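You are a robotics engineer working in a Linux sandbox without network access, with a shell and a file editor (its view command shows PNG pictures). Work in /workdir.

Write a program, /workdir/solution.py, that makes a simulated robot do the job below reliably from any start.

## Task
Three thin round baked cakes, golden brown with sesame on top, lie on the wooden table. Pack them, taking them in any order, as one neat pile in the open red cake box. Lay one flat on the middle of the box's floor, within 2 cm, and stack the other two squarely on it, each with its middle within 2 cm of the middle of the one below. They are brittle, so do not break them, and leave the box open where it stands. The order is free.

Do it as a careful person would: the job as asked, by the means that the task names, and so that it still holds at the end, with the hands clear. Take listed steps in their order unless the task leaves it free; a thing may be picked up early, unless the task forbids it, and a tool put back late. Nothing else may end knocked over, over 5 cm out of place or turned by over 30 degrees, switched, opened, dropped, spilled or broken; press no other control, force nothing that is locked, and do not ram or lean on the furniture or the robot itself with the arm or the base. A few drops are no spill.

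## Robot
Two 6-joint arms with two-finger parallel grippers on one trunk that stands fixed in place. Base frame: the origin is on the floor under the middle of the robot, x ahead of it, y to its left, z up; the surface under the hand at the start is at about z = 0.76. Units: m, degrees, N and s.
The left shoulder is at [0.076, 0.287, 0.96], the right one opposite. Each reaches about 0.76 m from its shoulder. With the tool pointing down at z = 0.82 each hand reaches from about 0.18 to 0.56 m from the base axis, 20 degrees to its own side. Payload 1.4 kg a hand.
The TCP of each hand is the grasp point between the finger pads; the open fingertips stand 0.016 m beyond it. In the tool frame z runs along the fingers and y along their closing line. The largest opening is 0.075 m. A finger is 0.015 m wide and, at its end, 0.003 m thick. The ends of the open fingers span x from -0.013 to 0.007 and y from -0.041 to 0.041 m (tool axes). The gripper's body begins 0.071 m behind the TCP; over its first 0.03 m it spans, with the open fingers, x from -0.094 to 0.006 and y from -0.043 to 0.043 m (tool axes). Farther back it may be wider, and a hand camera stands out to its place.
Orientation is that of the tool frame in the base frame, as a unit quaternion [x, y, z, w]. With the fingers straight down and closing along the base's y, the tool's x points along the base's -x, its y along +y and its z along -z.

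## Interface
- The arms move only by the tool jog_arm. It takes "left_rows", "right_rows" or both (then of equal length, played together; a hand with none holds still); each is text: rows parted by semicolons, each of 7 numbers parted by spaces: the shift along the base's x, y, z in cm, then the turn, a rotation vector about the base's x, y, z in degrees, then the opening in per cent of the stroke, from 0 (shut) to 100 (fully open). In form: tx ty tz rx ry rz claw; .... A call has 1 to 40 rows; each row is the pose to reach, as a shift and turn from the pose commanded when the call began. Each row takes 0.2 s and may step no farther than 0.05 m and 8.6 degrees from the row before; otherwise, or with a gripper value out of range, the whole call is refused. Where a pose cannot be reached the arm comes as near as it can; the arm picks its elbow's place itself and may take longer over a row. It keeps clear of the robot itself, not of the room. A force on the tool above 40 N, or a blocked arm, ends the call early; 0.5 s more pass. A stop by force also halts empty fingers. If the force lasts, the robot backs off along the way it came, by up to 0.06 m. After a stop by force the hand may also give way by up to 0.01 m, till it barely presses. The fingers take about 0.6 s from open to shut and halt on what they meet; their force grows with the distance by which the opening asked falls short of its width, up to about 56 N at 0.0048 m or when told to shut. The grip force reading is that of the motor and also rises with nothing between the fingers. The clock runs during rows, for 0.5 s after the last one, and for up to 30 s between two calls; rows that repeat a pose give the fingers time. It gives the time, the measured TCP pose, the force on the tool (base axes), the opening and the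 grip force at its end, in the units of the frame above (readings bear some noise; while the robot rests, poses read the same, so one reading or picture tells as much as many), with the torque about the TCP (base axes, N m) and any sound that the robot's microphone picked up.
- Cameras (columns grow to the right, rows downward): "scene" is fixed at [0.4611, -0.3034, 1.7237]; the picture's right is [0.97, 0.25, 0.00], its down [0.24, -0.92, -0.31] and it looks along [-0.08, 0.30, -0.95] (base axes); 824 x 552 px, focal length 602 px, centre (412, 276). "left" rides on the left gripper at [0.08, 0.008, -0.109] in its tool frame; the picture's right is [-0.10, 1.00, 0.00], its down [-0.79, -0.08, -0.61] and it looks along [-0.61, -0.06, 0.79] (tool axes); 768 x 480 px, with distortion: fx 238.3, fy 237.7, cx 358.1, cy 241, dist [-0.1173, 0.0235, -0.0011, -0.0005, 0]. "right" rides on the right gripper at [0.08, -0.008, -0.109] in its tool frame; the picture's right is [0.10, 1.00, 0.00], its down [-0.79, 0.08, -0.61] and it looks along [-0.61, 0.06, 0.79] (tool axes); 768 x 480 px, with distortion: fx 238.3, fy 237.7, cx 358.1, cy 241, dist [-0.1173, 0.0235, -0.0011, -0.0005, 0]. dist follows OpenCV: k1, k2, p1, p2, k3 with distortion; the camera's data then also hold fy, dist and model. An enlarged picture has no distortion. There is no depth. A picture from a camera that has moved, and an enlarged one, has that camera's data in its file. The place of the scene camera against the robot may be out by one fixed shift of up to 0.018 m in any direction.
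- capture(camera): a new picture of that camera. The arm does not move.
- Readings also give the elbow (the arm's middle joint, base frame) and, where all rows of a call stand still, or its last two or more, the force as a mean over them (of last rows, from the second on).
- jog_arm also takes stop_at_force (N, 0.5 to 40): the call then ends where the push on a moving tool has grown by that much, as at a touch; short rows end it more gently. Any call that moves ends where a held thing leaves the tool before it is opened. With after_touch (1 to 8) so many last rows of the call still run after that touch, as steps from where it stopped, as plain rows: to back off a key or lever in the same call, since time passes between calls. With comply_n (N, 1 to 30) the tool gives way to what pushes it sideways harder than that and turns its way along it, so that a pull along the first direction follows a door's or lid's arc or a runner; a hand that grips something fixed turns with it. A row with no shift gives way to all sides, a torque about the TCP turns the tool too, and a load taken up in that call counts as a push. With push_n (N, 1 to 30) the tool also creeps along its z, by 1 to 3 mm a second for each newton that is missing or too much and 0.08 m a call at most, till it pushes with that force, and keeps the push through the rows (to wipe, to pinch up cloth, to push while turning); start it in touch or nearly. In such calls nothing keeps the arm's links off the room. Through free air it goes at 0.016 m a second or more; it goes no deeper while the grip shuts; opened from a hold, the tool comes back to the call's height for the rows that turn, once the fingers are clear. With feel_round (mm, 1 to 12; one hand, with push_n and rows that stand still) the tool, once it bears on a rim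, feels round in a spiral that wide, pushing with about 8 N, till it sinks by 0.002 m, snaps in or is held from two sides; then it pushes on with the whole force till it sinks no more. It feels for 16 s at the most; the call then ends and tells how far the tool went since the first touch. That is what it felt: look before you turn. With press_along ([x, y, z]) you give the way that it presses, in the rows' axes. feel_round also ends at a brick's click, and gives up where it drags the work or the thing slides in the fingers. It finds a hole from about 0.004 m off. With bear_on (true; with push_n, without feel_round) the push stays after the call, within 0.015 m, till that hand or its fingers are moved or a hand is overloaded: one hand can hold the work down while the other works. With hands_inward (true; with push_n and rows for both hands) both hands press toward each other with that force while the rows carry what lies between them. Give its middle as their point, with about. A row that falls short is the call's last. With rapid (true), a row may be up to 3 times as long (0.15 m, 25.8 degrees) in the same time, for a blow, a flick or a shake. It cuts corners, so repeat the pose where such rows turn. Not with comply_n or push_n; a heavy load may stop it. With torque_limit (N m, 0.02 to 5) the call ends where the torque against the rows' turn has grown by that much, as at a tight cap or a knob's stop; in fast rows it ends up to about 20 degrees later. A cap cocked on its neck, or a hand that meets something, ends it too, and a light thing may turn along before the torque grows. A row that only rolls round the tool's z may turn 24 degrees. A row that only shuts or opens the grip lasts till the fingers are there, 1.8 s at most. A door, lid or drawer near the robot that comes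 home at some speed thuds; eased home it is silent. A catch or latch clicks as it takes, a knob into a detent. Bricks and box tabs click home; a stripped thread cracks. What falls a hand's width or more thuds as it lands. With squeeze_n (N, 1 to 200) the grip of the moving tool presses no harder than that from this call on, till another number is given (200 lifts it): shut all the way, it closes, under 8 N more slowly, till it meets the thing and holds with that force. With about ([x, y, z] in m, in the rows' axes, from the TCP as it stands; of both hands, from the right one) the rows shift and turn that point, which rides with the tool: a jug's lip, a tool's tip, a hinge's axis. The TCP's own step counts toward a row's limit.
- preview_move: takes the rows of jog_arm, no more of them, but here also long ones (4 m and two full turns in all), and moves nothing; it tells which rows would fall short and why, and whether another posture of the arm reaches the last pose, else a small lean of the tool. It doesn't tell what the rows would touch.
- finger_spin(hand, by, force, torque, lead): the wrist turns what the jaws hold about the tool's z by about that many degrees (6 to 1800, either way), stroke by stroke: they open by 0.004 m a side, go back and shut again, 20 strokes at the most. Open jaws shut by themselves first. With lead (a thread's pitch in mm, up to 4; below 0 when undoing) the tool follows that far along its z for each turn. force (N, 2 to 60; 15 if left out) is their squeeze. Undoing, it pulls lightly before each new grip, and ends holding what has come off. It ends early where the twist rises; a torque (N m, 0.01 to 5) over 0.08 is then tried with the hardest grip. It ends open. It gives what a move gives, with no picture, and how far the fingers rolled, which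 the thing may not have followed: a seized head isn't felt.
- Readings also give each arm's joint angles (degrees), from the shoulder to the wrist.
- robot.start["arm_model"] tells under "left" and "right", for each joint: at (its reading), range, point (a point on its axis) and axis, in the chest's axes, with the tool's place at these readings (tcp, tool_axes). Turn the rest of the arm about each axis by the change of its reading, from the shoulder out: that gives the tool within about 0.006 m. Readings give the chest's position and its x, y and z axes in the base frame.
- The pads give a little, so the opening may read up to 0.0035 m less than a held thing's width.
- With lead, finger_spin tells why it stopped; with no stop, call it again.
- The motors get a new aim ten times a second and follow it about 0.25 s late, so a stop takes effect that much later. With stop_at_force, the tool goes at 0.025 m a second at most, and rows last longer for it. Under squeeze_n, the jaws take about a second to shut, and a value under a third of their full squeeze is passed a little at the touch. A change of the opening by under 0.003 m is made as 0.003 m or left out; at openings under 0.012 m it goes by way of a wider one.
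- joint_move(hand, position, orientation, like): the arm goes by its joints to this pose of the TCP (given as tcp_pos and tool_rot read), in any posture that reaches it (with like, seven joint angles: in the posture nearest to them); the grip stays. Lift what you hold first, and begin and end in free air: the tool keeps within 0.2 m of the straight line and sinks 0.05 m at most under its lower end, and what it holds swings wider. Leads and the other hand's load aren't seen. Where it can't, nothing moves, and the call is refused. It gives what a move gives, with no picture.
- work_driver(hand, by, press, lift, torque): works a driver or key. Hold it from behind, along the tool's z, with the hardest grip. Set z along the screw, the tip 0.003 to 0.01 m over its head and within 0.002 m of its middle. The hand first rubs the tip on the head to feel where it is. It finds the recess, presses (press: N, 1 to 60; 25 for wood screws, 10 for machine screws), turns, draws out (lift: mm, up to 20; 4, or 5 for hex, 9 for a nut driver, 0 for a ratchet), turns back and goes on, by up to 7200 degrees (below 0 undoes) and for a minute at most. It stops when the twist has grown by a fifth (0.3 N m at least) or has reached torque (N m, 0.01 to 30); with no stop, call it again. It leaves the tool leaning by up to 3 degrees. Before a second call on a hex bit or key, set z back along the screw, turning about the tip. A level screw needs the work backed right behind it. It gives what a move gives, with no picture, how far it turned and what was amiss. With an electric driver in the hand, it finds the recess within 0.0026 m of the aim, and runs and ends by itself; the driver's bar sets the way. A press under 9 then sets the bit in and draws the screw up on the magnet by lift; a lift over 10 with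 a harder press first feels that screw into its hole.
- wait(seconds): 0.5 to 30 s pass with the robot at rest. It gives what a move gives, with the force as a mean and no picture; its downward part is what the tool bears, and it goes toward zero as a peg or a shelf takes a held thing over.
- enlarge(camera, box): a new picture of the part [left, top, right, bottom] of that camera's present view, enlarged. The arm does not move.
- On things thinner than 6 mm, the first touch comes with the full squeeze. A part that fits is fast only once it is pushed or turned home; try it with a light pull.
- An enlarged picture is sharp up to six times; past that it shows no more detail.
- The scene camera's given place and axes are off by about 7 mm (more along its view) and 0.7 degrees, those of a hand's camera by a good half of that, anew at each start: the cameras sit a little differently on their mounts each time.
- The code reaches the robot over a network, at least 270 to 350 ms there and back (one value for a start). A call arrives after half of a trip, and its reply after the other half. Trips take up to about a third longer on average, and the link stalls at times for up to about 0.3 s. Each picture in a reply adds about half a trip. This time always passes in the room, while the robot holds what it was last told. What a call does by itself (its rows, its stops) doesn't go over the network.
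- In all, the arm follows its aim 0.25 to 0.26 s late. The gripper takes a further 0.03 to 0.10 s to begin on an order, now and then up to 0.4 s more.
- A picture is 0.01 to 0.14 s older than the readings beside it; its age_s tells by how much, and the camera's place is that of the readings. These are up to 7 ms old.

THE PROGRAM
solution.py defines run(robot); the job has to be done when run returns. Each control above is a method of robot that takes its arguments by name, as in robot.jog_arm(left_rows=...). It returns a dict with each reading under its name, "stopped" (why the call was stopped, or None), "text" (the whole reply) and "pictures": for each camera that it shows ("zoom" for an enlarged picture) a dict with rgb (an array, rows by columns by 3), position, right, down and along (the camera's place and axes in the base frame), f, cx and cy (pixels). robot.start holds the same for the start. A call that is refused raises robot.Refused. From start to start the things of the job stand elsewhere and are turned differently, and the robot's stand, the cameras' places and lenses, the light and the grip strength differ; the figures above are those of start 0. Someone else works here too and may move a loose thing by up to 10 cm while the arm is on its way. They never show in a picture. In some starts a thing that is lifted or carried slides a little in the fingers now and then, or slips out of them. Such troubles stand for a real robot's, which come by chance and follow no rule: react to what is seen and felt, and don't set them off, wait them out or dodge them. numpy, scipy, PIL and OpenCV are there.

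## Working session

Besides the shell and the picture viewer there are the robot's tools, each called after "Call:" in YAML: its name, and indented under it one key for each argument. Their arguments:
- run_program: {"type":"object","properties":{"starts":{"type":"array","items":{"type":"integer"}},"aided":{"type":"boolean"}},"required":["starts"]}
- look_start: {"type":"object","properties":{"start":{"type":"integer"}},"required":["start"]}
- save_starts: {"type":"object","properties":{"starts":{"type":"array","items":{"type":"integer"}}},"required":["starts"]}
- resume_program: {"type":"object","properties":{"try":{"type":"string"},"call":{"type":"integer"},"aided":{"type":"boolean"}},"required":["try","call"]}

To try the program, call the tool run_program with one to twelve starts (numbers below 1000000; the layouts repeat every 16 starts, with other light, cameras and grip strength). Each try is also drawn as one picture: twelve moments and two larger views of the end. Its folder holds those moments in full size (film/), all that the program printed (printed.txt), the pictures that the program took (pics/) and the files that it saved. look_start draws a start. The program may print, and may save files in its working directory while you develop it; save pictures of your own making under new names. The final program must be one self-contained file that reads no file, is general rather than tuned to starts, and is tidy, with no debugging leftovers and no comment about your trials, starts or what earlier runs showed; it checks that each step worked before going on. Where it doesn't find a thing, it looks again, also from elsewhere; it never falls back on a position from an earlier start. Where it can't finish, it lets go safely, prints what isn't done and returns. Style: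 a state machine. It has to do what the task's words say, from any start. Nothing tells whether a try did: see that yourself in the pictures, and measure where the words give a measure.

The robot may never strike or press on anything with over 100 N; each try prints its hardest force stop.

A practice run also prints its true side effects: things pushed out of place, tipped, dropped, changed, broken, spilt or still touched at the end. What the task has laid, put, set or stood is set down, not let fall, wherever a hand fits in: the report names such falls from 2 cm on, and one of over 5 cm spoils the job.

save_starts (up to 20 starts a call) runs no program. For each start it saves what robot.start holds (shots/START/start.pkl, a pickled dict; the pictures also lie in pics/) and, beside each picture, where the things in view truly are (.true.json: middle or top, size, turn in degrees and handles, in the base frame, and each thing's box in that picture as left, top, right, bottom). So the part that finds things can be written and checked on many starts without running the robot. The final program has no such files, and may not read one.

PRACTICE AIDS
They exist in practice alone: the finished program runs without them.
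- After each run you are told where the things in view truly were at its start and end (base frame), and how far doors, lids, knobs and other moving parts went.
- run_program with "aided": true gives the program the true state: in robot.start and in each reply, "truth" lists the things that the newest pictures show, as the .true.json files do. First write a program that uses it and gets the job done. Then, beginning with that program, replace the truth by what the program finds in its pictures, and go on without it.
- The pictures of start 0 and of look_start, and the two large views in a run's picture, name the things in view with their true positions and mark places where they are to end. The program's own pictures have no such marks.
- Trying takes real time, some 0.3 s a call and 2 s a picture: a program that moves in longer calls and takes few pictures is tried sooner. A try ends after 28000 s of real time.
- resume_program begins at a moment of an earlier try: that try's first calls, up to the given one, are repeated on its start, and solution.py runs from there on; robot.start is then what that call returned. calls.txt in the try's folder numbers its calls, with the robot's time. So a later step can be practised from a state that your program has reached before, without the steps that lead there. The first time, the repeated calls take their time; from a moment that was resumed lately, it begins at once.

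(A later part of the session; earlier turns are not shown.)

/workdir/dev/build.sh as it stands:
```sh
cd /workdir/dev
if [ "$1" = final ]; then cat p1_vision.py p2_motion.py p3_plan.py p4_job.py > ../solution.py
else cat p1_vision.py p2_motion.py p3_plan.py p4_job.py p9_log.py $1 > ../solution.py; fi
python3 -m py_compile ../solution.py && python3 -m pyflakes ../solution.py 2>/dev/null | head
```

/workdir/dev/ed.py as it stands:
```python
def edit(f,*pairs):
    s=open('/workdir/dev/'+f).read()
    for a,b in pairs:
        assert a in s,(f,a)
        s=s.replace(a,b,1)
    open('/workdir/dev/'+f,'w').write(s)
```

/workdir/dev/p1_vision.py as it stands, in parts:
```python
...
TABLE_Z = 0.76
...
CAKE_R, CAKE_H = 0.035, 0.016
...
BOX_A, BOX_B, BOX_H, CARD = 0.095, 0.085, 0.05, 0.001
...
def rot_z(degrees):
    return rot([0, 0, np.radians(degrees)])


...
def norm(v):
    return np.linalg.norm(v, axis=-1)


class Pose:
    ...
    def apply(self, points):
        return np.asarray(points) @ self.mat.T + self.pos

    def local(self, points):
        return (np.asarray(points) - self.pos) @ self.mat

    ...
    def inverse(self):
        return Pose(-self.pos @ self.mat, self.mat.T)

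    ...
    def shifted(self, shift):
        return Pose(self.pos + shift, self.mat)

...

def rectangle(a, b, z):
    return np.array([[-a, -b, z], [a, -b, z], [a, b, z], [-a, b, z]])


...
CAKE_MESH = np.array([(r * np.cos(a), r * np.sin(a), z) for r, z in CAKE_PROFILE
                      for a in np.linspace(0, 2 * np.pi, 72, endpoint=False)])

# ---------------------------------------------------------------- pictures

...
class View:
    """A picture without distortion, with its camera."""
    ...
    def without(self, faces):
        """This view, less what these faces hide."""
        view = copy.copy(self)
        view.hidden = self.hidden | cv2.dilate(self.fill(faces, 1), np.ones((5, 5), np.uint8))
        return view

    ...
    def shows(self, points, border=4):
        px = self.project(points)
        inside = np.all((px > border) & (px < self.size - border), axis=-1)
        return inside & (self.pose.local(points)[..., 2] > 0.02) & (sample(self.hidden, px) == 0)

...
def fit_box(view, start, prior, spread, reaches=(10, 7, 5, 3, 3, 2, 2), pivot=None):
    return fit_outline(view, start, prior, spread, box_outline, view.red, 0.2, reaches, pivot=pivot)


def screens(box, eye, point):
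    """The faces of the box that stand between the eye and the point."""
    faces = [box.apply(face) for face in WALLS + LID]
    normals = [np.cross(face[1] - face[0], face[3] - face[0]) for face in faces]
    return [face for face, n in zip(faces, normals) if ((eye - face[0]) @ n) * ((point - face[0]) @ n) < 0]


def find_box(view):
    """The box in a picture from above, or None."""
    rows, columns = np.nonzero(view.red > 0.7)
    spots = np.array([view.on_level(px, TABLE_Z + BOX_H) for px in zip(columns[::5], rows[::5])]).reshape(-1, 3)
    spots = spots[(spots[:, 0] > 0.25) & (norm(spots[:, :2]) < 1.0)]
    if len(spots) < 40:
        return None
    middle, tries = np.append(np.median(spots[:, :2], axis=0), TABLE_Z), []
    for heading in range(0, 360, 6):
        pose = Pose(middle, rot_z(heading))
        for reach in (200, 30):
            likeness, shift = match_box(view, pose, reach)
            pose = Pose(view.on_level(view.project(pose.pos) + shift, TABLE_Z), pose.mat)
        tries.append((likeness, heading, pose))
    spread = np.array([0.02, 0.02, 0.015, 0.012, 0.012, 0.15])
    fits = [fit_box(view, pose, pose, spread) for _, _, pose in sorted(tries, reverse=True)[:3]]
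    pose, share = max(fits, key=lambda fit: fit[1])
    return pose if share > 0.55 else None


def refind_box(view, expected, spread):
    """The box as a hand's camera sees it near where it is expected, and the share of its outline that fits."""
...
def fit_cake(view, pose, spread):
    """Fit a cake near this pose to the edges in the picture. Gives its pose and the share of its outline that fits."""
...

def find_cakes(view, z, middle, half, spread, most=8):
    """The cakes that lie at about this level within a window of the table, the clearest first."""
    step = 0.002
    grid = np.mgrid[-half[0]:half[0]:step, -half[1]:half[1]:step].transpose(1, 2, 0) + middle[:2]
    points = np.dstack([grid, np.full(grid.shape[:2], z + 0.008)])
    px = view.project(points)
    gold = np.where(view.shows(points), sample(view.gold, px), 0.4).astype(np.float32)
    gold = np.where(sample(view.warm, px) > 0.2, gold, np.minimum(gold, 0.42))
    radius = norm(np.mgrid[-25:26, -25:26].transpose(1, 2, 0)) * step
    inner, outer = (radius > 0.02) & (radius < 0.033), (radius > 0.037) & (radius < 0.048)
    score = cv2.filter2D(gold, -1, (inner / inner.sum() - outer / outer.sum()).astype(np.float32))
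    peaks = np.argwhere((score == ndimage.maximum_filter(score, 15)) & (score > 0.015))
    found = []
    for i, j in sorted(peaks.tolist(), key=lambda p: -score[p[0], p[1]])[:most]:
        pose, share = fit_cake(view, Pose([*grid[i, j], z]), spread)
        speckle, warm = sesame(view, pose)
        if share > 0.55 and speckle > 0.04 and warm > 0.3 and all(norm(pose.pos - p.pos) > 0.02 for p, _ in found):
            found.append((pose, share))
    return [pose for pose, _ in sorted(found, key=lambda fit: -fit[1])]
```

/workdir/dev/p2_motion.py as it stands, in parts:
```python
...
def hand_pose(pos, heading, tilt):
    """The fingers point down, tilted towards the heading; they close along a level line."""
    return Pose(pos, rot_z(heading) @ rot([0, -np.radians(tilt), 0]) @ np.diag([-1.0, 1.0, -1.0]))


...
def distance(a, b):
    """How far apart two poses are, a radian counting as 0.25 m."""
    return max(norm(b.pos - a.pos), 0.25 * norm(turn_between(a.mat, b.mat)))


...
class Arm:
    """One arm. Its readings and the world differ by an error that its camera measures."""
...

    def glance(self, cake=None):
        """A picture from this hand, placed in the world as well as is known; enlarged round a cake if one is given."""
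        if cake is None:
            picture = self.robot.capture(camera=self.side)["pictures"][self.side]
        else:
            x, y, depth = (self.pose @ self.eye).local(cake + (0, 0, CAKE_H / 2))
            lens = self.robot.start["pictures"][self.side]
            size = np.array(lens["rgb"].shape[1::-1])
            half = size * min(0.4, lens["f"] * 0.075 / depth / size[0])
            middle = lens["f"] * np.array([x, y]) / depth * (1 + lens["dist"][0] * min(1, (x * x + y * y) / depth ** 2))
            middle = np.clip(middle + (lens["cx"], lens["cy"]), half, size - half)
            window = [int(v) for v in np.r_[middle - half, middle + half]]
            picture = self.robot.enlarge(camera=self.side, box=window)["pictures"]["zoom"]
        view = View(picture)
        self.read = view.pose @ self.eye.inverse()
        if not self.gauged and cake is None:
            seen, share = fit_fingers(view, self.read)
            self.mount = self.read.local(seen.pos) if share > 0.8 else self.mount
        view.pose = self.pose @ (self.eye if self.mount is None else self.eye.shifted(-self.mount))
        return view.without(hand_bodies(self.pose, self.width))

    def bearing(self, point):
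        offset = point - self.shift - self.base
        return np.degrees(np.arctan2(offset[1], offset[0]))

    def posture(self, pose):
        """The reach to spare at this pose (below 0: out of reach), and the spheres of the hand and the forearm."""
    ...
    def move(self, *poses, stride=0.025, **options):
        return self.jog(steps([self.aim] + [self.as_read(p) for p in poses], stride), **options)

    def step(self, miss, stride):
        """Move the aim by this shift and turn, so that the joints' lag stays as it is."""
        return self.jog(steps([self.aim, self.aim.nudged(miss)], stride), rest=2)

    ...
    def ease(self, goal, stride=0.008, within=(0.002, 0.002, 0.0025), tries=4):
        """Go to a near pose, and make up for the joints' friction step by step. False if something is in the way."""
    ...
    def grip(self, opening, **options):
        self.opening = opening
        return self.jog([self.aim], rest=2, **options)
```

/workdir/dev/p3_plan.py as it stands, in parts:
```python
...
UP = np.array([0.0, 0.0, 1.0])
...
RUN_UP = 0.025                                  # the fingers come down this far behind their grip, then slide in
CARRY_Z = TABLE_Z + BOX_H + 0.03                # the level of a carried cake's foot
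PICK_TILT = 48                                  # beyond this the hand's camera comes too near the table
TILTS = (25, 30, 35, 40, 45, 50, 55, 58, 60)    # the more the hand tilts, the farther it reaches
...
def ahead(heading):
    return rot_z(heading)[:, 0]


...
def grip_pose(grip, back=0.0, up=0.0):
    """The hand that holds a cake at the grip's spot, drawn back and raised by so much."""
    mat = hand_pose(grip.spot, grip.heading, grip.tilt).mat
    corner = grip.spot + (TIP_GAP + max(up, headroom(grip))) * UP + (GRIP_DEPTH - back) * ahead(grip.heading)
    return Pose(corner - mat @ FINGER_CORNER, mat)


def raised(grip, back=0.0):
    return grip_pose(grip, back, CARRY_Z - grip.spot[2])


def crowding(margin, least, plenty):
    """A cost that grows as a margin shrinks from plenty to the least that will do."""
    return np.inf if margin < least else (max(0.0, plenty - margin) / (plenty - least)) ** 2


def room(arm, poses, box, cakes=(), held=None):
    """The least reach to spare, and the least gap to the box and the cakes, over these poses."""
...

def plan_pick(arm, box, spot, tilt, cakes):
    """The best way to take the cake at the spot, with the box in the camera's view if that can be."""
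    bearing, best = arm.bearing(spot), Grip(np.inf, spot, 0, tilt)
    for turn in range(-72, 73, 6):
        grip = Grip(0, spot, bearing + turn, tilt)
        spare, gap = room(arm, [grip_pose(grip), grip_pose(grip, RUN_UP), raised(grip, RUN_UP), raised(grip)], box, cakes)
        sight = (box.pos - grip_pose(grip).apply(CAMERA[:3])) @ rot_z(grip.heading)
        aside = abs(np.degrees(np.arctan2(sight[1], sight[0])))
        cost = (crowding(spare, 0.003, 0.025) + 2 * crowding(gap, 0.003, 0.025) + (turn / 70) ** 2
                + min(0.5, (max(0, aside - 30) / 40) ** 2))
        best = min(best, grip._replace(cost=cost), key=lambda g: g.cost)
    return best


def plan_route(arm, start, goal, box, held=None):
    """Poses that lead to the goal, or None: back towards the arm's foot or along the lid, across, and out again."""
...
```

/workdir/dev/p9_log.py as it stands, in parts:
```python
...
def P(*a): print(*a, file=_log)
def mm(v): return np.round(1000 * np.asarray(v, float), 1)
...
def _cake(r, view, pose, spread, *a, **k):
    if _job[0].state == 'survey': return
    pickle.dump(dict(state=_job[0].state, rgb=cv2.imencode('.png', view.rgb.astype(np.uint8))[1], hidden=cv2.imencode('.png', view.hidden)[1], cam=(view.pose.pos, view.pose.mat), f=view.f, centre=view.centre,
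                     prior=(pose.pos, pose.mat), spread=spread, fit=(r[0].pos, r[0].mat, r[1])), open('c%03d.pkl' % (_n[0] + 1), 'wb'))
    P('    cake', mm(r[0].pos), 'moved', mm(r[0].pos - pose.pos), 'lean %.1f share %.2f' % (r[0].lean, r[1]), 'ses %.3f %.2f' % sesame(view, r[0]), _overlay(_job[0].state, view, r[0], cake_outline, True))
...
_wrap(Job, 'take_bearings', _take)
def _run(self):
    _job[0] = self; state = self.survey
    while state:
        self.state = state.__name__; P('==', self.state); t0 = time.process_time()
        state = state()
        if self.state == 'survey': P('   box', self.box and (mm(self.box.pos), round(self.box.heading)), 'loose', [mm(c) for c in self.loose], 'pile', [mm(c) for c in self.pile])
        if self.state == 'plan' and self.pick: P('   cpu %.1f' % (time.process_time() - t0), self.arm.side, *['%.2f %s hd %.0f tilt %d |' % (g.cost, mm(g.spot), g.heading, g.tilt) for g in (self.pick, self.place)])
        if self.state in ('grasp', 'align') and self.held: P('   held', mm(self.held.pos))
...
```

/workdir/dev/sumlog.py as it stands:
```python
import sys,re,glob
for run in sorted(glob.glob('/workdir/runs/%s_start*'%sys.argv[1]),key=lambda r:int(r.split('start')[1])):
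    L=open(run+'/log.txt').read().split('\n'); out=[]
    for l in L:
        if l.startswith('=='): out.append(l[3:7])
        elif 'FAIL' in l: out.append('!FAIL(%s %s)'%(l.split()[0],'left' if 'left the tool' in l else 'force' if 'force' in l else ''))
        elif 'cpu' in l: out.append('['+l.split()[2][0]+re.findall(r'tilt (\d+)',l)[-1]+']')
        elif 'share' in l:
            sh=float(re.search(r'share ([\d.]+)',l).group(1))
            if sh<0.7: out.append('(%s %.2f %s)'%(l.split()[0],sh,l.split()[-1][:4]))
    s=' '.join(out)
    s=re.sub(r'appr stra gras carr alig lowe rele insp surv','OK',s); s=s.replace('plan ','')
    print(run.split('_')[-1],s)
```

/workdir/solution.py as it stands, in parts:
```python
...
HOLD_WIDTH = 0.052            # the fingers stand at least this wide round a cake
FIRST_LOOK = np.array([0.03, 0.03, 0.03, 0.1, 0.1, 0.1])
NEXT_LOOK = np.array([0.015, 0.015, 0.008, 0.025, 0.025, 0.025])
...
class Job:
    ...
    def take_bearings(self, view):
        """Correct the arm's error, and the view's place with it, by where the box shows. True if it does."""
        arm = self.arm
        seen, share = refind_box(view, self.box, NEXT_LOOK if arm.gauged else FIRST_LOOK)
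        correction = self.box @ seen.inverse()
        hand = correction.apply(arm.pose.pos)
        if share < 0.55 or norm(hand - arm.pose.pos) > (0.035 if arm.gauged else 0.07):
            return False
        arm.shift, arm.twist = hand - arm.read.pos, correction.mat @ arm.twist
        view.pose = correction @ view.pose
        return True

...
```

```bash
cd /workdir/dev && cat > p4_job.py <<'E'


# ---------------------------------------------------------------- the job

CAKES = 3
ROUNDS = 20          # the job is given up after so many surveys
SQUEEZE = 4.0        # N: enough to carry a cake, too little to mark it
SQUARE = 0.016       # a cake that lies farther than this from its place is laid again
TABLE = np.array([0.55, 0.0]), (0.35, 0.6)   # the middle and the half sizes of the part that is searched

# How far the box may show from where a camera expects it: a shift and a turn.
FIRST_LOOK = np.array([0.03, 0.03, 0.03, 0.1, 0.1, 0.1])
NEXT_LOOK = np.array([0.015, 0.015, 0.008, 0.025, 0.025, 0.025])


def level_spread(aside, height):
    return np.array([aside, aside, height, 0.005, 0.005, 0.005])


def apart(a, b):
    return norm((a - b)[:2])


class Job:
    """A state machine: each state is a method that returns the next state, or None at the end.

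    One cake:  survey, plan, (gauge,) approach, straddle, grasp, carry, align, lower, release, inspect.
    Trouble:   withdraw with an empty hand, put_back with a full one; peer and search for what is missing.
    """

    def __init__(self, robot):
        self.robot = robot
        self.arms = [Arm(robot, "left"), Arm(robot, "right")]
        self.arm = self.arms[0]
        self.box = self.scene_lift = None
        self.loose = []                   # the feet of the cakes still to be laid
        self.pile = []                    # the feet of the cakes laid, in the box's frame
        self.tried = {arm: [] for arm in self.arms}
        self.pick = self.place = self.error_at_pick = None
        self.held = None                  # the pose of the cake in the hand, in the tool frame
        self.rounds, self.trouble = 0, "the robot refused its orders"

    def run(self):
        state, refusals = self.survey, 0
        while state and refusals < 5:
            try:
                state = state()
            except self.robot.Refused:
                refusals += 1
                state = self.put_back if self.held else self.withdraw
        if len(self.pile) < CAKES:
            print(f"Not done: {self.trouble}. {len(self.pile)} of {CAKES} cakes lie squarely in the pile.")

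    # ------------------------------------------------------------ looking

    def scene(self):
        view = View(self.robot.capture(camera="scene")["pictures"]["scene"])
        view.pose = view.pose.shifted(UP * (self.scene_lift or 0.0))
        return view

    def locate_box(self, view):
        """Bring the box's place up to date from the scene camera's view. True if the box shows."""
        seen, share = fit_box(view, self.box, self.box, FROM_ABOVE) if self.box else (None, 0.0)
        seen = seen if share > 0.4 else find_box(view, FROM_ABOVE)
        if seen is None:
            return False
        if self.scene_lift is None:
            self.scene_lift = TABLE_Z - seen.pos[2]
            view.pose = view.pose.shifted(UP * self.scene_lift)
        if self.box is None or distance(self.box, on_table(seen)) > 0.008:
            self.box = on_table(seen)
        return True

    def in_box(self, point):
        return np.all(np.abs(self.box.local(point)[:2]) < (BOX_A, BOX_B))

    def cakes_on_table(self, view, spread):
        found = find_cakes(view, TABLE_Z, *TABLE, spread)
        return [on_table(cake).pos for cake, _ in found if not self.in_box(cake.pos)]

    def unknown(self, cakes):
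        return [cake for cake in cakes if all(apart(cake, known) > 0.025 for known in self.loose)]

    def take_bearings(self, view):
        """Correct the arm's error, and the view's place with it, by where the box shows. True if it does."""
        arm = self.arm
        seen, share = refind_box(view, self.box, NEXT_LOOK if arm.gauged else FIRST_LOOK)
        correction = self.box @ seen.inverse()
        hand = correction.apply(arm.pose.pos)
        if share < 0.55 or norm(hand - arm.pose.pos) > (0.035 if arm.gauged else 0.07):
            return False
        arm.shift, arm.twist = hand - arm.read.pos, correction.mat @ arm.twist
        view.pose = correction @ view.pose
        return True

    def clear_of_box(self, view, point):
        return view.without(screens(self.box, view.pose.pos, point + CAKE_H / 2 * UP))

    def sight_cake(self, *spreads):
        """Measure the cake to be taken against the hand. True if it shows."""
        arm, spot = self.arm, self.pick.spot
        view = self.clear_of_box(arm.glance(spot), spot)
        for spread in spreads:
            cake, share = fit_cake(view, Pose(spot), spread)
            if share > 0.6:
                arm.shift = arm.shift + (spot[2] - cake.pos[2]) * UP
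                self.pick = self.pick._replace(spot=np.append(cake.pos[:2], spot[2]))
                return True
        return False

    def read_pile(self):
        """From over the box: find the pile's top, and list as loose what lies amiss in there. True if all is clear."""
        arm, floor = self.arm, self.box.pos + CARD * UP
        wide = arm.glance()
        if not self.take_bearings(wide):
            return False
        axis = self.box.apply(self.pile[-1]) if self.pile else floor
        view = self.clear_of_box(arm.glance(axis, 0.1), axis)
        spots = [np.append(axis[:2], floor[2] + level * CAKE_H) for level in range(min(CAKES, len(self.pile) + 1))]
        fits = [[fit_cake(view, Pose(spot), level_spread(0.008, 0.002))]
                + find_cakes(view, spot[2], spot, (0.06, 0.06), level_spread(0.008, 0.002)) for spot in spots]
        share, level, top = max(((share, level, np.append(cake.pos[:2], spots[level][2])) for level in range(len(spots))
                                 for cake, share in fits[level] if apart(cake.pos, axis) < 0.05), key=lambda fit: fit[0])
        self.loose = [cake for cake in self.loose if not self.in_box(cake)]
        if share > 0.7:
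            del self.pile[level:]
            if apart(top, self.box.apply(self.pile[-1]) if self.pile else floor) < SQUARE:
                self.pile.append(self.box.local(top))
            else:
                self.loose.append(top)
        elif self.pile:
            return False
        if len(self.pile) + len(self.loose) < CAKES:
            found = find_cakes(self.clear_of_box(wide, floor), floor[2], floor, (0.12, 0.12), level_spread(0.006, 0.002))
            self.loose += self.unknown([np.append(cake.pos[:2], floor[2]) for cake, _ in found
                                        if self.in_box(cake.pos) and (share < 0.7 or apart(cake.pos, top) > 0.06)])
        return True

    # ------------------------------------------------------------ moving

    def travel(self, arm, goal, stride):
        route = plan_route(arm, arm.pose, goal, self.box, self.held) if self.box else [goal]
        return route is not None and arm.move(*route, stride=stride, rest=1)

    def park(self, but=None):
        for arm in self.arms:
            home = hand_pose([0.27, arm.sign * 0.52, 1.0], arm.sign * 40, 15)
            if arm is not but and distance(arm.pose, home) > 0.06:
                self.travel(arm, home, 0.035)

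    def visit(self, arm, goal):
        """Bring this arm to the goal, with the other one out of its way."""
        self.arm = arm
        self.park(but=arm)
        return self.travel(arm, goal, 0.03)

    def holds(self):
        return self.arm.width > 1.5 * CAKE_R and self.arm.squeeze > 1.5

    def others(self, spot):
        """The loose cakes but the one at this spot."""
        return [cake for cake in self.loose if apart(cake, spot) > CAKE_R]

    def plan_place(self, arm, tilt):
        """How to lay the next cake: on the floor's middle, or on the pile and a little towards that middle."""
        spot = self.pile[-1] * (0.7, 0.7, 1) + CAKE_H * UP if self.pile else CARD * UP
        outside = [cake for cake in self.loose if not self.in_box(cake)]
        return plan_place(arm, self.box, self.box.apply(spot), tilt, outside, 0.006 if self.pile else 0.01)

    def replan_place(self):
        """Fit the way of laying the held cake to what is known by now. True if there is one."""
        places = (self.plan_place(self.arm, tilt) for tilt in TILTS if tilt >= self.place.tilt)
        place = next((place for place in places if np.isfinite(place.cost)), None)
        self.place = place or self.place
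        return place is not None

    def release_pose(self):
        pose = grip_pose(self.place)
        miss = self.place.spot - pose.apply(self.held.pos)
        return pose.shifted([miss[0], miss[1], max(miss[2], -0.003)])

    # ------------------------------------------------------------ states

    def survey(self):
        """Both hands stand back, and the scene camera counts the cakes."""
        self.rounds += 1
        if self.rounds > ROUNDS and len(self.pile) < CAKES:
            return self.give_up("too many tries have failed")
        self.park()
        view = self.scene()
        if not self.locate_box(view):
            self.loose = []
            return self.search
        self.loose = self.cakes_on_table(view, level_spread(0.005, 0.002))
        return self.plan if len(self.loose) + len(self.pile) == CAKES else self.peer

    def peer(self):
        """The count is wrong: look into the box."""
        places = [(self.plan_place(arm, tilt), arm) for arm in self.arms for tilt in TILTS if arm.gauged]
        for place, arm in sorted(places, key=lambda option: option[0].cost)[:3]:
            if np.isfinite(place.cost) and self.visit(arm, raised(place, 0.01)) and self.read_pile():
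                return self.plan if len(self.loose) + len(self.pile) >= CAKES else self.search
        return self.survey if self.pile else self.search

    def search(self):
        """Look for what is missing with the hands' cameras, from one place after another."""
        for (x, y, inward), arm in itertools.product([(0.3, 0.2, 0), (0.45, 0.36, 35)], self.arms):
            if len(self.loose) + len(self.pile) >= CAKES:
                break
            if not self.visit(arm, hand_pose([x, arm.sign * y, 1.05], -arm.sign * inward, 5)):
                continue
            view = arm.glance()
            if self.box is None or not self.take_bearings(view):
                seen = find_box(view, FIRST_LOOK)
                self.box = self.box if seen is None else on_table(seen)
                if seen is None or not self.take_bearings(view):
                    continue
            self.loose += self.unknown(self.cakes_on_table(view, level_spread(0.008, 0.004)))
        if self.box is None:
            return self.give_up("the box is not to be found")
        return self.plan if self.loose or len(self.pile) == CAKES else self.give_up("a cake is not to be found")

    def plan(self):
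        """Choose the cake, the arm and its grips. What lies amiss in the box goes first."""
        if len(self.pile) == CAKES:
            return self.finish
        cakes, options = [cake for cake in self.loose if self.in_box(cake)] or self.loose, []
        for arm, tilt in itertools.product(self.arms, TILTS):
            place = self.plan_place(arm, tilt)
            for cake in cakes if np.isfinite(place.cost) else []:
                beside = [foot for foot in map(self.box.apply, self.pile) if apart(foot, cake) > 1.5 * CAKE_R]
                pick = plan_pick(arm, self.box, cake, min(tilt, PICK_TILT), self.others(cake) + beside, self.tried[arm])
                options.append((place.cost + pick.cost + 0.2 * (not arm.gauged), arm, pick, place))
        for cost, arm, pick, place in sorted(options, key=lambda option: option[0])[:15]:
            held = grip_pose(pick).inverse() @ Pose(pick.spot)
            if np.isfinite(cost) and plan_route(arm, raised(pick), raised(place), self.box, held):
                self.arm, self.pick, self.place = arm, pick, place
                return self.approach if arm.gauged else self.gauge
        for arm in self.arms:
            if not arm.gauged:
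                self.arm = arm
                return self.gauge
        return self.give_up("no arm can bring a cake into the box")

    def gauge(self):
        """Measure the arm's error by the box, and the place of its camera by its fingers."""
        arm = self.arm
        for back, up, aside in [(0.2, 0.17, 0), (0.24, 0.2, 20), (0.24, 0.2, -20)]:
            heading = arm.bearing(self.box.pos) + aside
            if self.visit(arm, hand_pose(self.box.pos - back * ahead(heading) + up * UP, heading, 40)):
                if self.take_bearings(arm.glance()) and arm.mount is not None:
                    arm.gauged, arm.error_at_box = True, (arm.shift, arm.twist)
                    return self.plan
        return self.survey

    def approach(self):
        """Hover over the cake, and see that it and the rest still lie where they did."""
        arm, box = self.arm, self.box
        self.tried[arm].append(self.pick)
        if not self.visit(arm, raised(self.pick, RUN_UP)):
            return self.survey
        view = self.scene()
        self.locate_box(view)
        if self.box is not box or self.unknown(self.cakes_on_table(view, level_spread(0.005, 0.002))):
            return self.survey
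        self.take_bearings(arm.glance())
        if not self.sight_cake(level_spread(0.007, 0.004), level_spread(0.012, 0.004)):
            return self.survey
        _, gap = room(arm, [grip_pose(self.pick, RUN_UP), grip_pose(self.pick)], box, self.others(self.pick.spot))
        return self.straddle if gap > 0 else self.survey

    def straddle(self):
        """Come down behind the cake and slide the fingers round it, looking before each step."""
        arm = self.arm
        if not arm.move(grip_pose(self.pick, RUN_UP, 0.028), stride=0.015, rest=2):
            return self.withdraw
        for back, up in [(RUN_UP, 0.008), (0.0, 0.005)]:
            if not self.sight_cake(level_spread(0.004, 0.002)) or not arm.ease(grip_pose(self.pick, back, up)):
                return self.withdraw
        if not self.sight_cake(level_spread(0.003, 0.002)):
            return self.withdraw
        arm.ease(grip_pose(self.pick), within=(0.003, 0.003, 0.002), tries=2)
        return self.grasp

    def grasp(self):
        """Close gently, and lift only if the fingers stand as wide as the cake's middle."""
        arm = self.arm
        arm.grip(0, squeeze_n=SQUEEZE)
        if not self.holds() or not -0.005 < arm.width - 2 * CAKE_R < 0.003:
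            return self.withdraw
        self.held = Pose(arm.pose.local(self.pick.spot) * (1, 0, 1), arm.pose.mat.T)
        self.error_at_pick = arm.shift, arm.twist
        lifted = arm.move(raised(self.pick), stride=0.01)
        if not self.holds():
            return self.withdraw
        return self.carry if lifted else self.put_back

    def carry(self):
        """Bring the cake over its place."""
        arm = self.arm
        self.locate_box(self.scene())
        arm.shift, arm.twist = arm.error_at_box
        arrived = self.replan_place() and self.travel(arm, raised(self.place), 0.02)
        if not self.holds():
            return self.withdraw
        return self.align if arrived else self.put_back

    def align(self):
        """See how the cake sits in the fingers and the hand over the box, and centre it."""
        arm, box = self.arm, self.box
        expected = arm.pose @ self.held
        view = arm.glance(expected.pos)
        cake, share = max((fit_cake(view, expected, np.array([slide, slide, slide, 0.1, 0.1, 0.01]))
                           for slide in (0.004, 0.008)), key=lambda fit: fit[1])
        if share > 0.6:
            self.held = arm.pose.inverse() @ cake
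        for _ in range(4):
            if not self.take_bearings(arm.glance().without([(arm.pose @ self.held).apply(CAKE_MESH)])):
                self.locate_box(self.scene())
                return self.put_back if self.box is box else self.carry
            if arm.posture(self.release_pose())[0] < 0:
                self.replan_place()
            miss = arm.miss(self.release_pose()) * (1, 1, 0, 1, 1, 1)
            if norm(miss[:3]) < 0.007 and norm(miss[3:]) < 0.04:
                break
            arm.step(miss, 0.01)
            if not self.holds():
                return self.withdraw
        arm.error_at_box = arm.shift, arm.twist
        return self.lower

    def lower(self):
        """Set the cake down, ever more slowly. It is let go only where it belongs."""
        arm, goal = self.arm, self.release_pose()
        for height, stride in [(0.024, 0.01), (0.01, 0.006), (-0.003, 0.003)]:
            miss = arm.miss(goal.shifted(height * UP))
            followed = miss[2] > -0.002 or arm.step(miss, stride)
            if not self.holds():
                return self.withdraw
            if not followed:
                break
        if self.place is self.pick or np.all(np.abs(arm.miss(goal)[:3]) < 0.012):
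            return self.release
        arm.move(raised(self.place), stride=0.01)
        return self.put_back

    def release(self):
        arm = self.arm
        arm.grip(100)
        self.held = None
        self.loose = self.others(self.pick.spot)
        arm.step(np.r_[0.045 * UP, 0, 0, 0], 0.008)
        arm.move(raised(self.place).shifted(0.03 * UP), stride=0.015)
        return self.survey if self.place is self.pick else self.inspect

    def inspect(self):
        """Count the cake only if it is seen to lie on its level and in its place."""
        amiss = self.read_pile() and any(self.in_box(cake) for cake in self.loose)
        self.rounds += amiss
        return self.plan if amiss and self.rounds <= ROUNDS else self.survey

    def put_back(self):
        """Lay the held cake down where it was taken, or else on what is under it."""
        arm = self.arm
        if not self.holds():
            return self.withdraw
        arm.shift, arm.twist = self.error_at_pick
        self.place = self.pick
        if self.travel(arm, raised(self.pick), 0.02):
            return self.lower
        arm.move(arm.pose.shifted((TABLE_Z - arm.pose.apply(self.held.pos)[2]) * UP), stride=0.005, stop_at_force=8)
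        return self.withdraw

    def withdraw(self):
        """Open the hand and rise clear."""
        arm = self.arm
        arm.grip(100)
        self.held = None
        arm.move(arm.pose.shifted(max(0.0, CARRY_Z + 0.02 - arm.pose.pos[2]) * UP), stride=0.012)
        return self.survey

    def give_up(self, trouble):
        self.trouble = trouble
        return self.finish

    def finish(self):
        self.park()


def run(robot):
    Job(robot).run()
E
python3 - <<'E'
from ed import edit
edit('p1_vision.py',
('''def rectangle(a, b, z):''','''def on_table(pose):
    """This pose, set level on the table."""
    return Pose([*pose.pos[:2], TABLE_Z], rot_z(pose.heading))


def rectangle(a, b, z):'''),
('''def find_box(view):
    """The box in a picture from above, or None."""''','''def find_box(view, spread):
    """The box anywhere in a picture from above, or None."""'''),
('''    spread = np.array([0.02, 0.02, 0.015, 0.012, 0.012, 0.15])
''',''),
('''def find_cakes(view, z, middle, half, spread, most=8):
    """The cakes that lie at about this level within a window of the table, the clearest first."""''',
'''def find_cakes(view, z, middle, half, spread):
    """The cakes that lie at about this level within a window of the table, each with the share that fits."""'''),
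("[:most]:","[:12]:"),
("    return [pose for pose, _ in sorted(found, key=lambda fit: -fit[1])]","    return found"))
edit('p4_job.py',('''FIRST_LOOK = np.array''','''FROM_ABOVE = np.array([0.02, 0.02, 0.015, 0.012, 0.012, 0.15])
FIRST_LOOK = np.array'''))
edit('p2_motion.py',
("def glance(self, cake=None):","def glance(self, cake=None, margin=0.075):"),
('lens["f"] * 0.075 / depth','lens["f"] * margin / depth'))
edit('p3_plan.py',
('''def plan_pick(arm, box, spot, tilt, cakes):
    """The best way to take the cake at the spot, with the box in the camera's view if that can be."""''',
'''def plan_pick(arm, box, spot, tilt, cakes, tried):
    """The best way to take the cake at the spot: if that can be, a new one, and with the box in the camera's view."""'''),
('''        cost = (crowding(spare, 0.003, 0.025) + 2 * crowding(gap, 0.003, 0.025) + (turn / 70) ** 2
                + min(0.5, (max(0, aside - 30) / 40) ** 2))''','''        repeats = sum(norm(spot - old.spot) < 0.02 and abs(grip.heading - old.heading) < 10 for old in tried)
        cost = (crowding(spare, 0.003, 0.025) + 2 * crowding(gap, 0.003, 0.025) + (turn / 70) ** 2
                + min(0.5, (max(0, aside - 30) / 40) ** 2) + 0.2 * repeats ** 2)'''))
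s=open('p9_log.py').read()
s=s[:s.index('def _run(self):')]+'''def _state(name):
    f = getattr(Job, name)
    def g(self):
        _job[0] = self; self.state = name; P('==', name); t0 = time.process_time()
        try: r = f(self)
        except Exception: P(traceback.format_exc()); raise
        if name in ('survey', 'inspect', 'peer', 'search'): P('   box', self.box and (mm(self.box.pos), round(self.box.heading)), 'loose', [mm(c) for c in self.loose], 'pile', [mm(c) for c in self.pile])
        if name == 'plan' and self.pick: P('   cpu %.1f' % (time.process_time() - t0), self.arm.side, *['%.2f %s hd %.0f tilt %d |' % (g.cost, mm(g.spot), g.heading, g.tilt) for g in (self.pick, self.place)])
        if name in ('grasp', 'align') and self.held: P('   held', mm(self.held.pos), 'place', mm(self.place.spot), self.place.tilt)
        if name == 'lower' and self.held: P('   final miss', mm(self.arm.miss(self.release_pose())[:3]))
        return r
    setattr(Job, name, g)
for _s in 'survey peer search plan gauge approach straddle grasp carry align lower release inspect put_back withdraw finish'.split(): _state(_s)
_quiet = [0]
_fc = find_cakes
def find_cakes(view, *a):
    _quiet[0] += 1; r = _fc(view, *a); _quiet[0] -= 1
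    P('    found at', mm(a[0]), [(mm(c.pos), round(float(s), 2)) for c, s in r]); return r
'''
s=s.replace("    if _job[0].state == 'survey': return\n","    if _quiet[0]: return\n")
open('p9_log.py','w').write(s)
s=open('sumlog.py').read().replace("appr stra gras carr alig lowe rele insp surv","appr stra gras carr alig lowe rele insp surv").replace("if sh<0.7:","if sh<0.7 and 'inspect' not in l.split()[-1]:")
open('sumlog.py','w').write(s)
E
sh build.sh
```

```text
(no output)
```

Call:
run_program:
  starts: [1,8,10,11,13,14]
  aided: true

```text
start 1: the program ran to its end; ended at 205 s after 114 calls; force stops 0; side effects: none; picture: runs/014_start1/film.png
truly, at the start (base frame, m): baked cake middle [0.336, 0.113, 0.768], turned -162.0 degrees; cake box top [0.624, -0.047, 0.761], turned 148.0 degrees; baked cake middle [0.327, -0.03, 0.768], turned 143.0 degrees; baked cake middle [0.43, -0.221, 0.768], turned -10.0 degrees; cake box lid middle [0.572, -0.131, 0.903], turned to 98.1 degrees (shut 0.0, open 105.0); cake box middle [0.624, -0.047, 0.785], turned 148.0 degrees
truly, at the end (base frame, m): baked cake middle [0.624, -0.046, 0.77], turned 163.0 degrees; cake box top [0.624, -0.047, 0.761], turned 148.0 degrees; baked cake middle [0.624, -0.048, 0.786], turned -140.0 degrees; baked cake middle [0.623, -0.047, 0.801], turned -5.0 degrees; dough log middle [0.613, 0.56, 0.775]; dough log middle [0.607, 0.631, 0.776]
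truly, parts that move: cake box lid turns from 0 (shut) to 105 (open) degrees: 98.1 at the start, 98.1 to 98.1 on the way, 98.1 at the end

start 8: the program ran to its end; ended at 189 s after 102 calls; force stops 0; side effects: none; picture: runs/014_start8/film.png
truly, at the start (base frame, m): baked cake middle [0.343, 0.183, 0.768], turned 3.0 degrees; cake box top [0.571, 0.054, 0.761], turned -85.0 degrees; baked cake middle [0.333, 0.071, 0.768], turned 156.0 degrees; baked cake middle [0.477, -0.156, 0.768], turned -106.0 degrees; cake box middle [0.571, 0.054, 0.785], turned -85.0 degrees; cake box lid middle [0.669, 0.063, 0.903], turned to 98.1 degrees (shut 0.0, open 105.0)
truly, at the end (base frame, m): baked cake middle [0.569, 0.054, 0.77], turned -15.0 degrees; cake box top [0.571, 0.054, 0.761], turned -85.0 degrees; baked cake middle [0.571, 0.054, 0.786], turned 170.0 degrees; baked cake middle [0.571, 0.054, 0.801], turned -91.0 degrees
truly, parts that move: cake box lid turns from 0 (shut) to 105 (open) degrees: 98.1 at the start, 98.1 to 98.1 on the way, 98.1 at the end

start 10: the program ran to its end; ended at 165 s after 90 calls; force stops 0; side effects: none; picture: runs/014_start10/film.png
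truly, at the start (base frame, m): baked cake middle [0.45, 0.103, 0.768], turned -35.0 degrees; cake box top [0.64, -0.002, 0.761], turned -128.0 degrees; baked cake middle [0.385, -0.067, 0.768], turned -163.0 degrees; baked cake middle [0.422, -0.165, 0.768], turned 82.0 degrees
truly, at the end (base frame, m): baked cake middle [0.639, -0.003, 0.77], turned -36.0 degrees; cake box top [0.64, -0.002, 0.761], turned -128.0 degrees; baked cake middle [0.636, 0.0, 0.786], turned -155.0 degrees; baked cake middle [0.638, 0.0, 0.801], turned 82.0 degrees
truly, parts that move: cake box lid turns from 0 (shut) to 105 (open) degrees: 98.1 at the start, 98.1 to 98.1 on the way, 98.1 at the end

start 11: the program ran to its end; ended at 193 s after 106 calls; force stops 0; side effects: none; picture: runs/014_start11/film.png
truly, at the start (base frame, m): baked cake middle [0.358, 0.097, 0.768], turned -93.0 degrees; cake box top [0.629, -0.047, 0.761], turned -53.0 degrees; baked cake middle [0.389, -0.068, 0.768], turned 100.0 degrees; baked cake middle [0.422, -0.254, 0.768], turned -41.0 degrees; cake box middle [0.629, -0.047, 0.785], turned -53.0 degrees
truly, at the end (base frame, m): baked cake middle [0.633, -0.048, 0.77], turned 87.0 degrees; cake box top [0.629, -0.047, 0.761], turned -53.0 degrees; baked cake middle [0.636, -0.044, 0.786], turned -35.0 degrees; baked cake middle [0.636, -0.043, 0.801], turned -94.0 degrees; dough log middle [0.614, 0.61, 0.775]; dough tray middle [0.632, 0.514, 0.776], turned 6.0 degrees; dough log middle [0.607, 0.681, 0.776]; raw cake middle [0.599, -0.744, 0.777]
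truly, parts that move: cake box lid turns from 0 (shut) to 105 (open) degrees: 98.1 at the start, 98.1 to 98.1 on the way, 98.1 at the end

start 13: the program ran to its end; ended at 201 s after 108 calls; force stops 0; side effects: none; picture: runs/014_start13/film.png
truly, at the start (base frame, m): baked cake middle [0.4, 0.175, 0.768], turned 33.0 degrees; cake box top [0.646, 0.024, 0.761], turned 14.0 degrees; baked cake middle [0.393, 0.066, 0.768], turned 25.0 degrees; baked cake middle [0.356, -0.311, 0.768], turned 131.0 degrees; cake box lid middle [0.622, 0.119, 0.903], turned to 98.1 degrees (shut 0.0, open 105.0); cake box middle [0.646, 0.024, 0.785], turned 14.0 degrees
truly, at the end (base frame, m): baked cake middle [0.65, 0.024, 0.77], turned 0.0 degrees; cake box top [0.646, 0.024, 0.761], turned 14.0 degrees; baked cake middle [0.656, 0.028, 0.786], turned 124.0 degrees; baked cake middle [0.655, 0.026, 0.801], turned 43.0 degrees
truly, parts that move: cake box lid turns from 0 (shut) to 105 (open) degrees: 98.1 at the start, 98.1 to 98.1 on the way, 98.1 at the end

start 14: the program ran to its end; ended at 173 s after 93 calls; force stops 0; side effects: none; picture: runs/014_start14/film.png
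truly, at the start (base frame, m): baked cake middle [0.334, 0.16, 0.768], turned -28.0 degrees; cake box top [0.536, 0.009, 0.761], turned 146.0 degrees; baked cake middle [0.336, -0.057, 0.768], turned 114.0 degrees; baked cake middle [0.389, -0.212, 0.768], turned -169.0 degrees; cake box lid middle [0.481, -0.072, 0.903], turned to 98.1 degrees (shut 0.0, open 105.0); cake box middle [0.536, 0.009, 0.785], turned 146.0 degrees
truly, at the end (base frame, m): baked cake middle [0.533, 0.01, 0.77], turned -24.0 degrees; cake box top [0.536, 0.009, 0.761], turned 146.0 degrees; baked cake middle [0.534, 0.008, 0.786], turned -149.0 degrees; baked cake middle [0.539, 0.007, 0.801], turned 123.0 degrees
truly, parts that move: cake box lid turns from 0 (shut) to 105 (open) degrees: 98.1 at the start, 98.1 to 98.1 on the way, 98.1 at the end
```

```bash
cd /workdir/dev && python3 sumlog.py 014 && grep -h "final miss" ../runs/014_*/log.txt | tr -d '\n' ; echo; grep -h "cpu" ../runs/014_*/log.txt | cut -c1-130; grep -h "   held" ../runs/014_*/log.txt | cut -c1-30 | tr -d '\n'; echo; sed -n '/== inspect/,/== survey/p' ../runs/014_start13/log.txt | cut -c1-190
```

```text
start1 surv [l55] gaug [l45] OK [l45] OK [l50] appr stra gras with surv [l50] OK [l50] fini
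start8 surv [l30] gaug [l30] appr stra (cake 0.06 o004) with surv [l30] OK [l30] OK [r40] gaug [r40] OK [r40] fini
start10 surv [l50] gaug [l45] OK [l45] OK [l45] OK [l45] fini
start11 surv [r35] gaug [r45] appr stra gras !FAIL(t37.7 left) with surv [r45] OK [r45] OK [r45] OK [r45] fini
start13 surv [r50] gaug [r50] OK [r50] appr stra gras !FAIL(t87.6 left) with surv [r50] appr stra (cake 0.68 o021) gras carr alig lowe rele insp surv [r50] OK [r50] fini
start14 surv [l25] gaug [l25] OK [l40] OK [l50] OK [l50] fini
   final miss [-1.2  0.1 -0.6]   final miss [-1.6  0.2 -0.9]   final miss [-0.7  0.6 -0.4]   final miss [-1.3  0.8  0.4]   final miss [-1.   0.7  0.6]   final miss [-0.8  0.3 -0.2]   final miss [-2.6 -0.9 -1.6]   final miss [-2.4 -1.8 -1.3]   final miss [-1.8 -0.9 -1.7]   final miss [-1.  -0.6 -2.6]   final miss [-3.4 -2.3 -1.9]   final miss [-1.4 -0.3  0.2]   final miss [-0.6 -0.2  0.3]   final miss [-1.1  0.9 -0.7]   final miss [-1.2  1.  -1. ]   final miss [ 0.1 -0.2  0.7]   final miss [-1.1 -0.1 -1.4]   final miss [-0.8 -2.1  1.2]
   cpu 1.3 left 0.00 [356.4 102.3 760. ] hd -34 tilt 48 | 0.49 [645.2 -58.6 761. ] hd -32 tilt 55 |
   cpu 1.6 left 0.01 [347.3 -40.9 760. ] hd -52 tilt 45 | 0.24 [641.  -55.9 761. ] hd -32 tilt 45 |
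   cpu 1.4 left 0.07 [356.4 102.4 760. ] hd -53 tilt 45 | 0.20 [643.  -55.4 777. ] hd -32 tilt 45 |
   cpu 1.4 left 0.30 [ 450.9 -232.   760. ] hd -25 tilt 48 | 0.25 [646.2 -59.  793. ] hd -32 tilt 50 |
   cpu 1.4 left 0.36 [ 446.7 -229.9  760. ] hd -38 tilt 48 | 0.25 [646.2 -59.  793. ] hd -33 tilt 50 |
   cpu 0.0 left 0.36 [ 450.2 -231.6  760. ] hd -38 tilt 48 | 0.25 [646.2 -59.  793. ] hd -32 tilt 50 |
   cpu 1.6 left 0.00 [467.6 107.4 760. ] hd -25 tilt 48 | 0.31 [656.4   0.3 761. ] hd -33 tilt 50 |
   cpu 1.7 left 0.00 [467.6 107.4 760. ] hd -27 tilt 45 | 0.13 [656.4   0.3 761. ] hd -28 tilt 45 |
   cpu 1.5 left 0.03 [400.1 -61.8 760. ] hd -37 tilt 45 | 0.16 [653.5   1.5 777. ] hd -28 tilt 45 |
   cpu 1.1 left 0.22 [ 436.2 -160.4  760. ] hd -28 tilt 45 | 0.12 [653.9   2.  793. ] hd -28 tilt 45 |
   cpu 0.0 left 0.22 [ 435.4 -160.5  760. ] hd -28 tilt 45 | 0.16 [651.2   3.4 793. ] hd -27 tilt 45 |
   cpu 2.1 right 0.00 [ 397.6 -256.4  760. ] hd 7 tilt 35 | 0.01 [607.8 -50.5 761. ] hd 24 tilt 35 |
   cpu 1.9 right 0.00 [ 397.6 -256.4  760. ] hd 8 tilt 45 | 0.11 [607.8 -50.5 761. ] hd 24 tilt 45 |
   cpu 1.9 right 0.00 [365.3 -69.5 760. ] hd 35 tilt 45 | 0.11 [607.8 -50.5 761. ] hd 24 tilt 45 |
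   cpu 1.6 right 0.03 [ 393.7 -257.6  760. ] hd 19 tilt 45 | 0.11 [609.4 -51.5 777. ] hd 24 tilt 45 |
   cpu 1.0 right 0.18 [334.7  97.  760. ] hd 29 tilt 45 | 0.11 [611.6 -49.1 793. ] hd 24 tilt 45 |
   cpu 0.0 right 0.18 [336.8  94.8 760. ] hd 29 tilt 45 | 0.11 [611.6 -49.1 793. ] hd 24 tilt 45 |
   cpu 1.7 right 0.02 [380.2  65.5 760. ] hd 43 tilt 48 | 0.27 [634.2  18.9 761. ] hd 17 tilt 50 |
   cpu 1.8 right 0.02 [380.2  65.5 760. ] hd 43 tilt 48 | 0.27 [634.2  18.9 761. ] hd 17 tilt 50 |
   cpu 1.5 right 0.22 [388.  174.7 760. ] hd 31 tilt 48 | 0.25 [637.3  19.1 777. ] hd 29 tilt 50 |
   cpu 1.5 right 0.26 [ 340.3 -313.7  760. ] hd 36 tilt 48 | 0.25 [637.3  19.1 777. ] hd 30 tilt 50 |
   cpu 1.0 right 0.27 [384.7 169.1 760. ] hd 19 tilt 48 | 0.27 [641.8  21.6 793. ] hd 29 tilt 50 |
   cpu 0.0 right 0.27 [383.9 163.2 760. ] hd 19 tilt 48 | 0.25 [641.8  21.6 793. ] hd 29 tilt 50 |
   cpu 1.9 left 0.03 [319.  161.3 760. ] hd -40 tilt 25 | 0.00 [519.4   8.5 761. ] hd -32 tilt 25 |
   cpu 2.0 left 0.01 [319.  161.3 760. ] hd -34 tilt 25 | 0.00 [519.4   8.5 761. ] hd -32 tilt 25 |
   cpu 3.1 left 0.51 [ 371.4 -211.8  760. ] hd -51 tilt 40 | 0.03 [516.8   8.9 777. ] hd -32 tilt 40 |
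   cpu 1.6 left 0.32 [319.5 -55.6 760. ] hd -41 tilt 48 | 0.25 [518.1   8.2 793. ] hd -32 tilt 50 |
   cpu 0.0 left 0.32 [316.6 -54.4 760. ] hd -41 tilt 48 | 0.25 [518.1   8.2 793. ] hd -32 tilt 50 |
   cpu 2.3 left 0.01 [340.6 186.1 760. ] hd -28 tilt 30 | 0.00 [567.2  56.1 761. ] hd -26 tilt 30 |
   cpu 2.4 left 0.01 [340.6 186.1 760. ] hd -29 tilt 30 | 0.00 [567.2  56.1 761. ] hd -26 tilt 30 |
   cpu 2.4 left 0.00 [416.9 233.3 760. ] hd -11 tilt 30 | 0.00 [567.2  56.1 761. ] hd -26 tilt 30 |
   cpu 2.1 left 0.00 [329.7  74.6 760. ] hd -40 tilt 30 | 0.00 [565.4  56.2 777. ] hd -26 tilt 30 |
   cpu 1.5 right 0.00 [ 472.9 -152.1  760. ] hd 20 tilt 40 | 0.03 [567.4  55.6 793. ] hd 35 tilt 40 |
   cpu 1.5 right 0.00 [ 472.9 -152.1  760. ] hd 19 tilt 40 | 0.03 [567.4  55.6 793. ] hd 35 tilt 40 |
   cpu 0.0 right 0.00 [ 467.8 -155.2  760. ] hd 19 tilt 40 | 0.03 [567.4  55.6 793. ] hd 35 tilt 40 |
   held [10.3  0.  15.3] place   held [10.6 -0.1 15.5] place   held [10.7 -0.  15.2] place   held [11.2  0.3 14.5] place   held [10.5  0.  15.8] place   held [10.   0.  16.3] place   held [14.2  0.1 22.5] place   held [10.9  0.  16.1] place   held [10.  0. 18.] place [6   held [13.4  0.  15.5] place   held [10.   0.2 21. ] place   held [ 9.1  0.  16.1] place   held [ 9.4  0.6 15.8] place   held [ 7.7  0.  16.3] place   held [ 8.5  0.  16.3] place   held [ 8.3  0.5 16.6] place   held [ 8.   0.  15.6] place   held [ 8.4 -0.4 15.8] place   held [ 8.2  0.  16.3] place   held [ 9.2 -0.1 16. ] place   held [ 7.5 -0.  16.8] place   held [ 7.7 -0.1 17.3] place   held [ 9.9 -0.  15.9] place   held [12.1  0.  15. ] place   held [11.3  1.3 16.5] place   held [10.2 -0.  15.6] place   held [ 7.8  0.4 19.9] place   held [10.9  0.  17.7] place   held [10.4  0.  19.4] place   held [ 9.7  0.  15.5]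 place   held [13.3 -0.2 21.5] place   held [ 9.5  0.  15.8] place   held [11.2  0.2 15.2] place   held [13.6 -0.  17.3] place   held [12.8 -0.1 18.5] place   held [ 9.1 -0.  16.1] place   held [ 9.8  0.6 14.5] place   held [10.   0.  16.3] place   held [ 8.6 -0.1 18.1] place
== inspect
    box share 0.83 hand moves [ 0.6 -3.9 -0.9] [ 0.8 -0.2  0.2] o010_box.jpg
    bearings True shift [ -8.6 -11.1 -11.8] twist [-1.   2.7 -2.2] mount [ 0.3  1.  -3.3]
    cake [638.6  19.2 762.8] moved [4.4 0.3 1.8] lean 0.0 share 0.98 ses 0.130 0.63 o011_inspect.jpg
    found at 761.0 [(array([638.4,  19.1, 762.9]), 0.97)]
   box (array([634.2,  18.9, 760. ]), 14) loose [array([388. , 174.7, 760. ]), array([ 340.2, -313.8,  760. ])] pile [array([ 4.3, -0.7,  1. ])]
== survey
== inspect
    box share 0.81 hand moves [-1.   0.2 -1.4] [ 0.2 -0.   0. ] o025_box.jpg
    bearings True shift [ -9.  -11.1 -12. ] twist [-1.4  3.  -2.4] mount [ 0.3  1.  -3.3]
    cake [639.2  19.7 761.5] moved [0.6 0.5 0.5] lean 0.0 share 0.78 ses 0.099 0.58 o026_inspect.jpg
    found at 761.0 [(array([639. ,  19.4, 761.8]), 0.69), (array([660.4,  29.6, 763.3]), 0.6)]
    cake [645.   22.8 778.3] moved [6.4 3.6 1.3] lean 0.1 share 0.93 ses 0.146 0.58 o027_inspect.jpg
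    found at 777.0 [(array([645.3,  22.9, 778.2]), 0.93)]
   box (array([634.2,  18.9, 760. ]), 14) loose [array([384.7, 169.1, 760. ])] pile [array([ 4.3, -0.7,  1. ]), array([11.4,  1.3, 17. ])]
== survey
== inspect
    box share 0.73 hand moves [ 1.6 -0.6  1.4] [-0.7 -0.3 -0.3] o037_box.jpg
    bearings True shift [ -8.7 -12.2 -11.4] twist [-1.2  2.8 -2.6] mount [ 0.3  1.  -3.3]
    cake [639.8  20.4 761.7] moved [-5.2 -2.4  0.7] lean 0.0 share 0.53 ses 0.089 0.53 o038_inspect.jpg
    found at 761.0 [(array([657.6,  29. , 761.6]), 0.56)]
    cake [645.1  21.9 779. ] moved [ 0.1 -0.9  2. ] lean 0.1 share 0.67 ses 0.123 0.52 o039_inspect.jpg
    found at 777.0 [(array([645.1,  21.9, 779.1]), 0.68)]
    cake [643.4  20.1 794. ] moved [-1.6 -2.7  1. ] lean 0.1 share 0.78 ses 0.120 0.58 o040_inspect.jpg
    found at 793.0 [(array([643.5,  20.2, 794. ]), 0.78)]
   box (array([634.2,  18.9, 760. ]), 14) loose [] pile [array([ 4.3, -0.7,  1. ]), array([11.4,  1.3, 17. ]), array([ 9.2, -1. , 33. ])]
== survey
```

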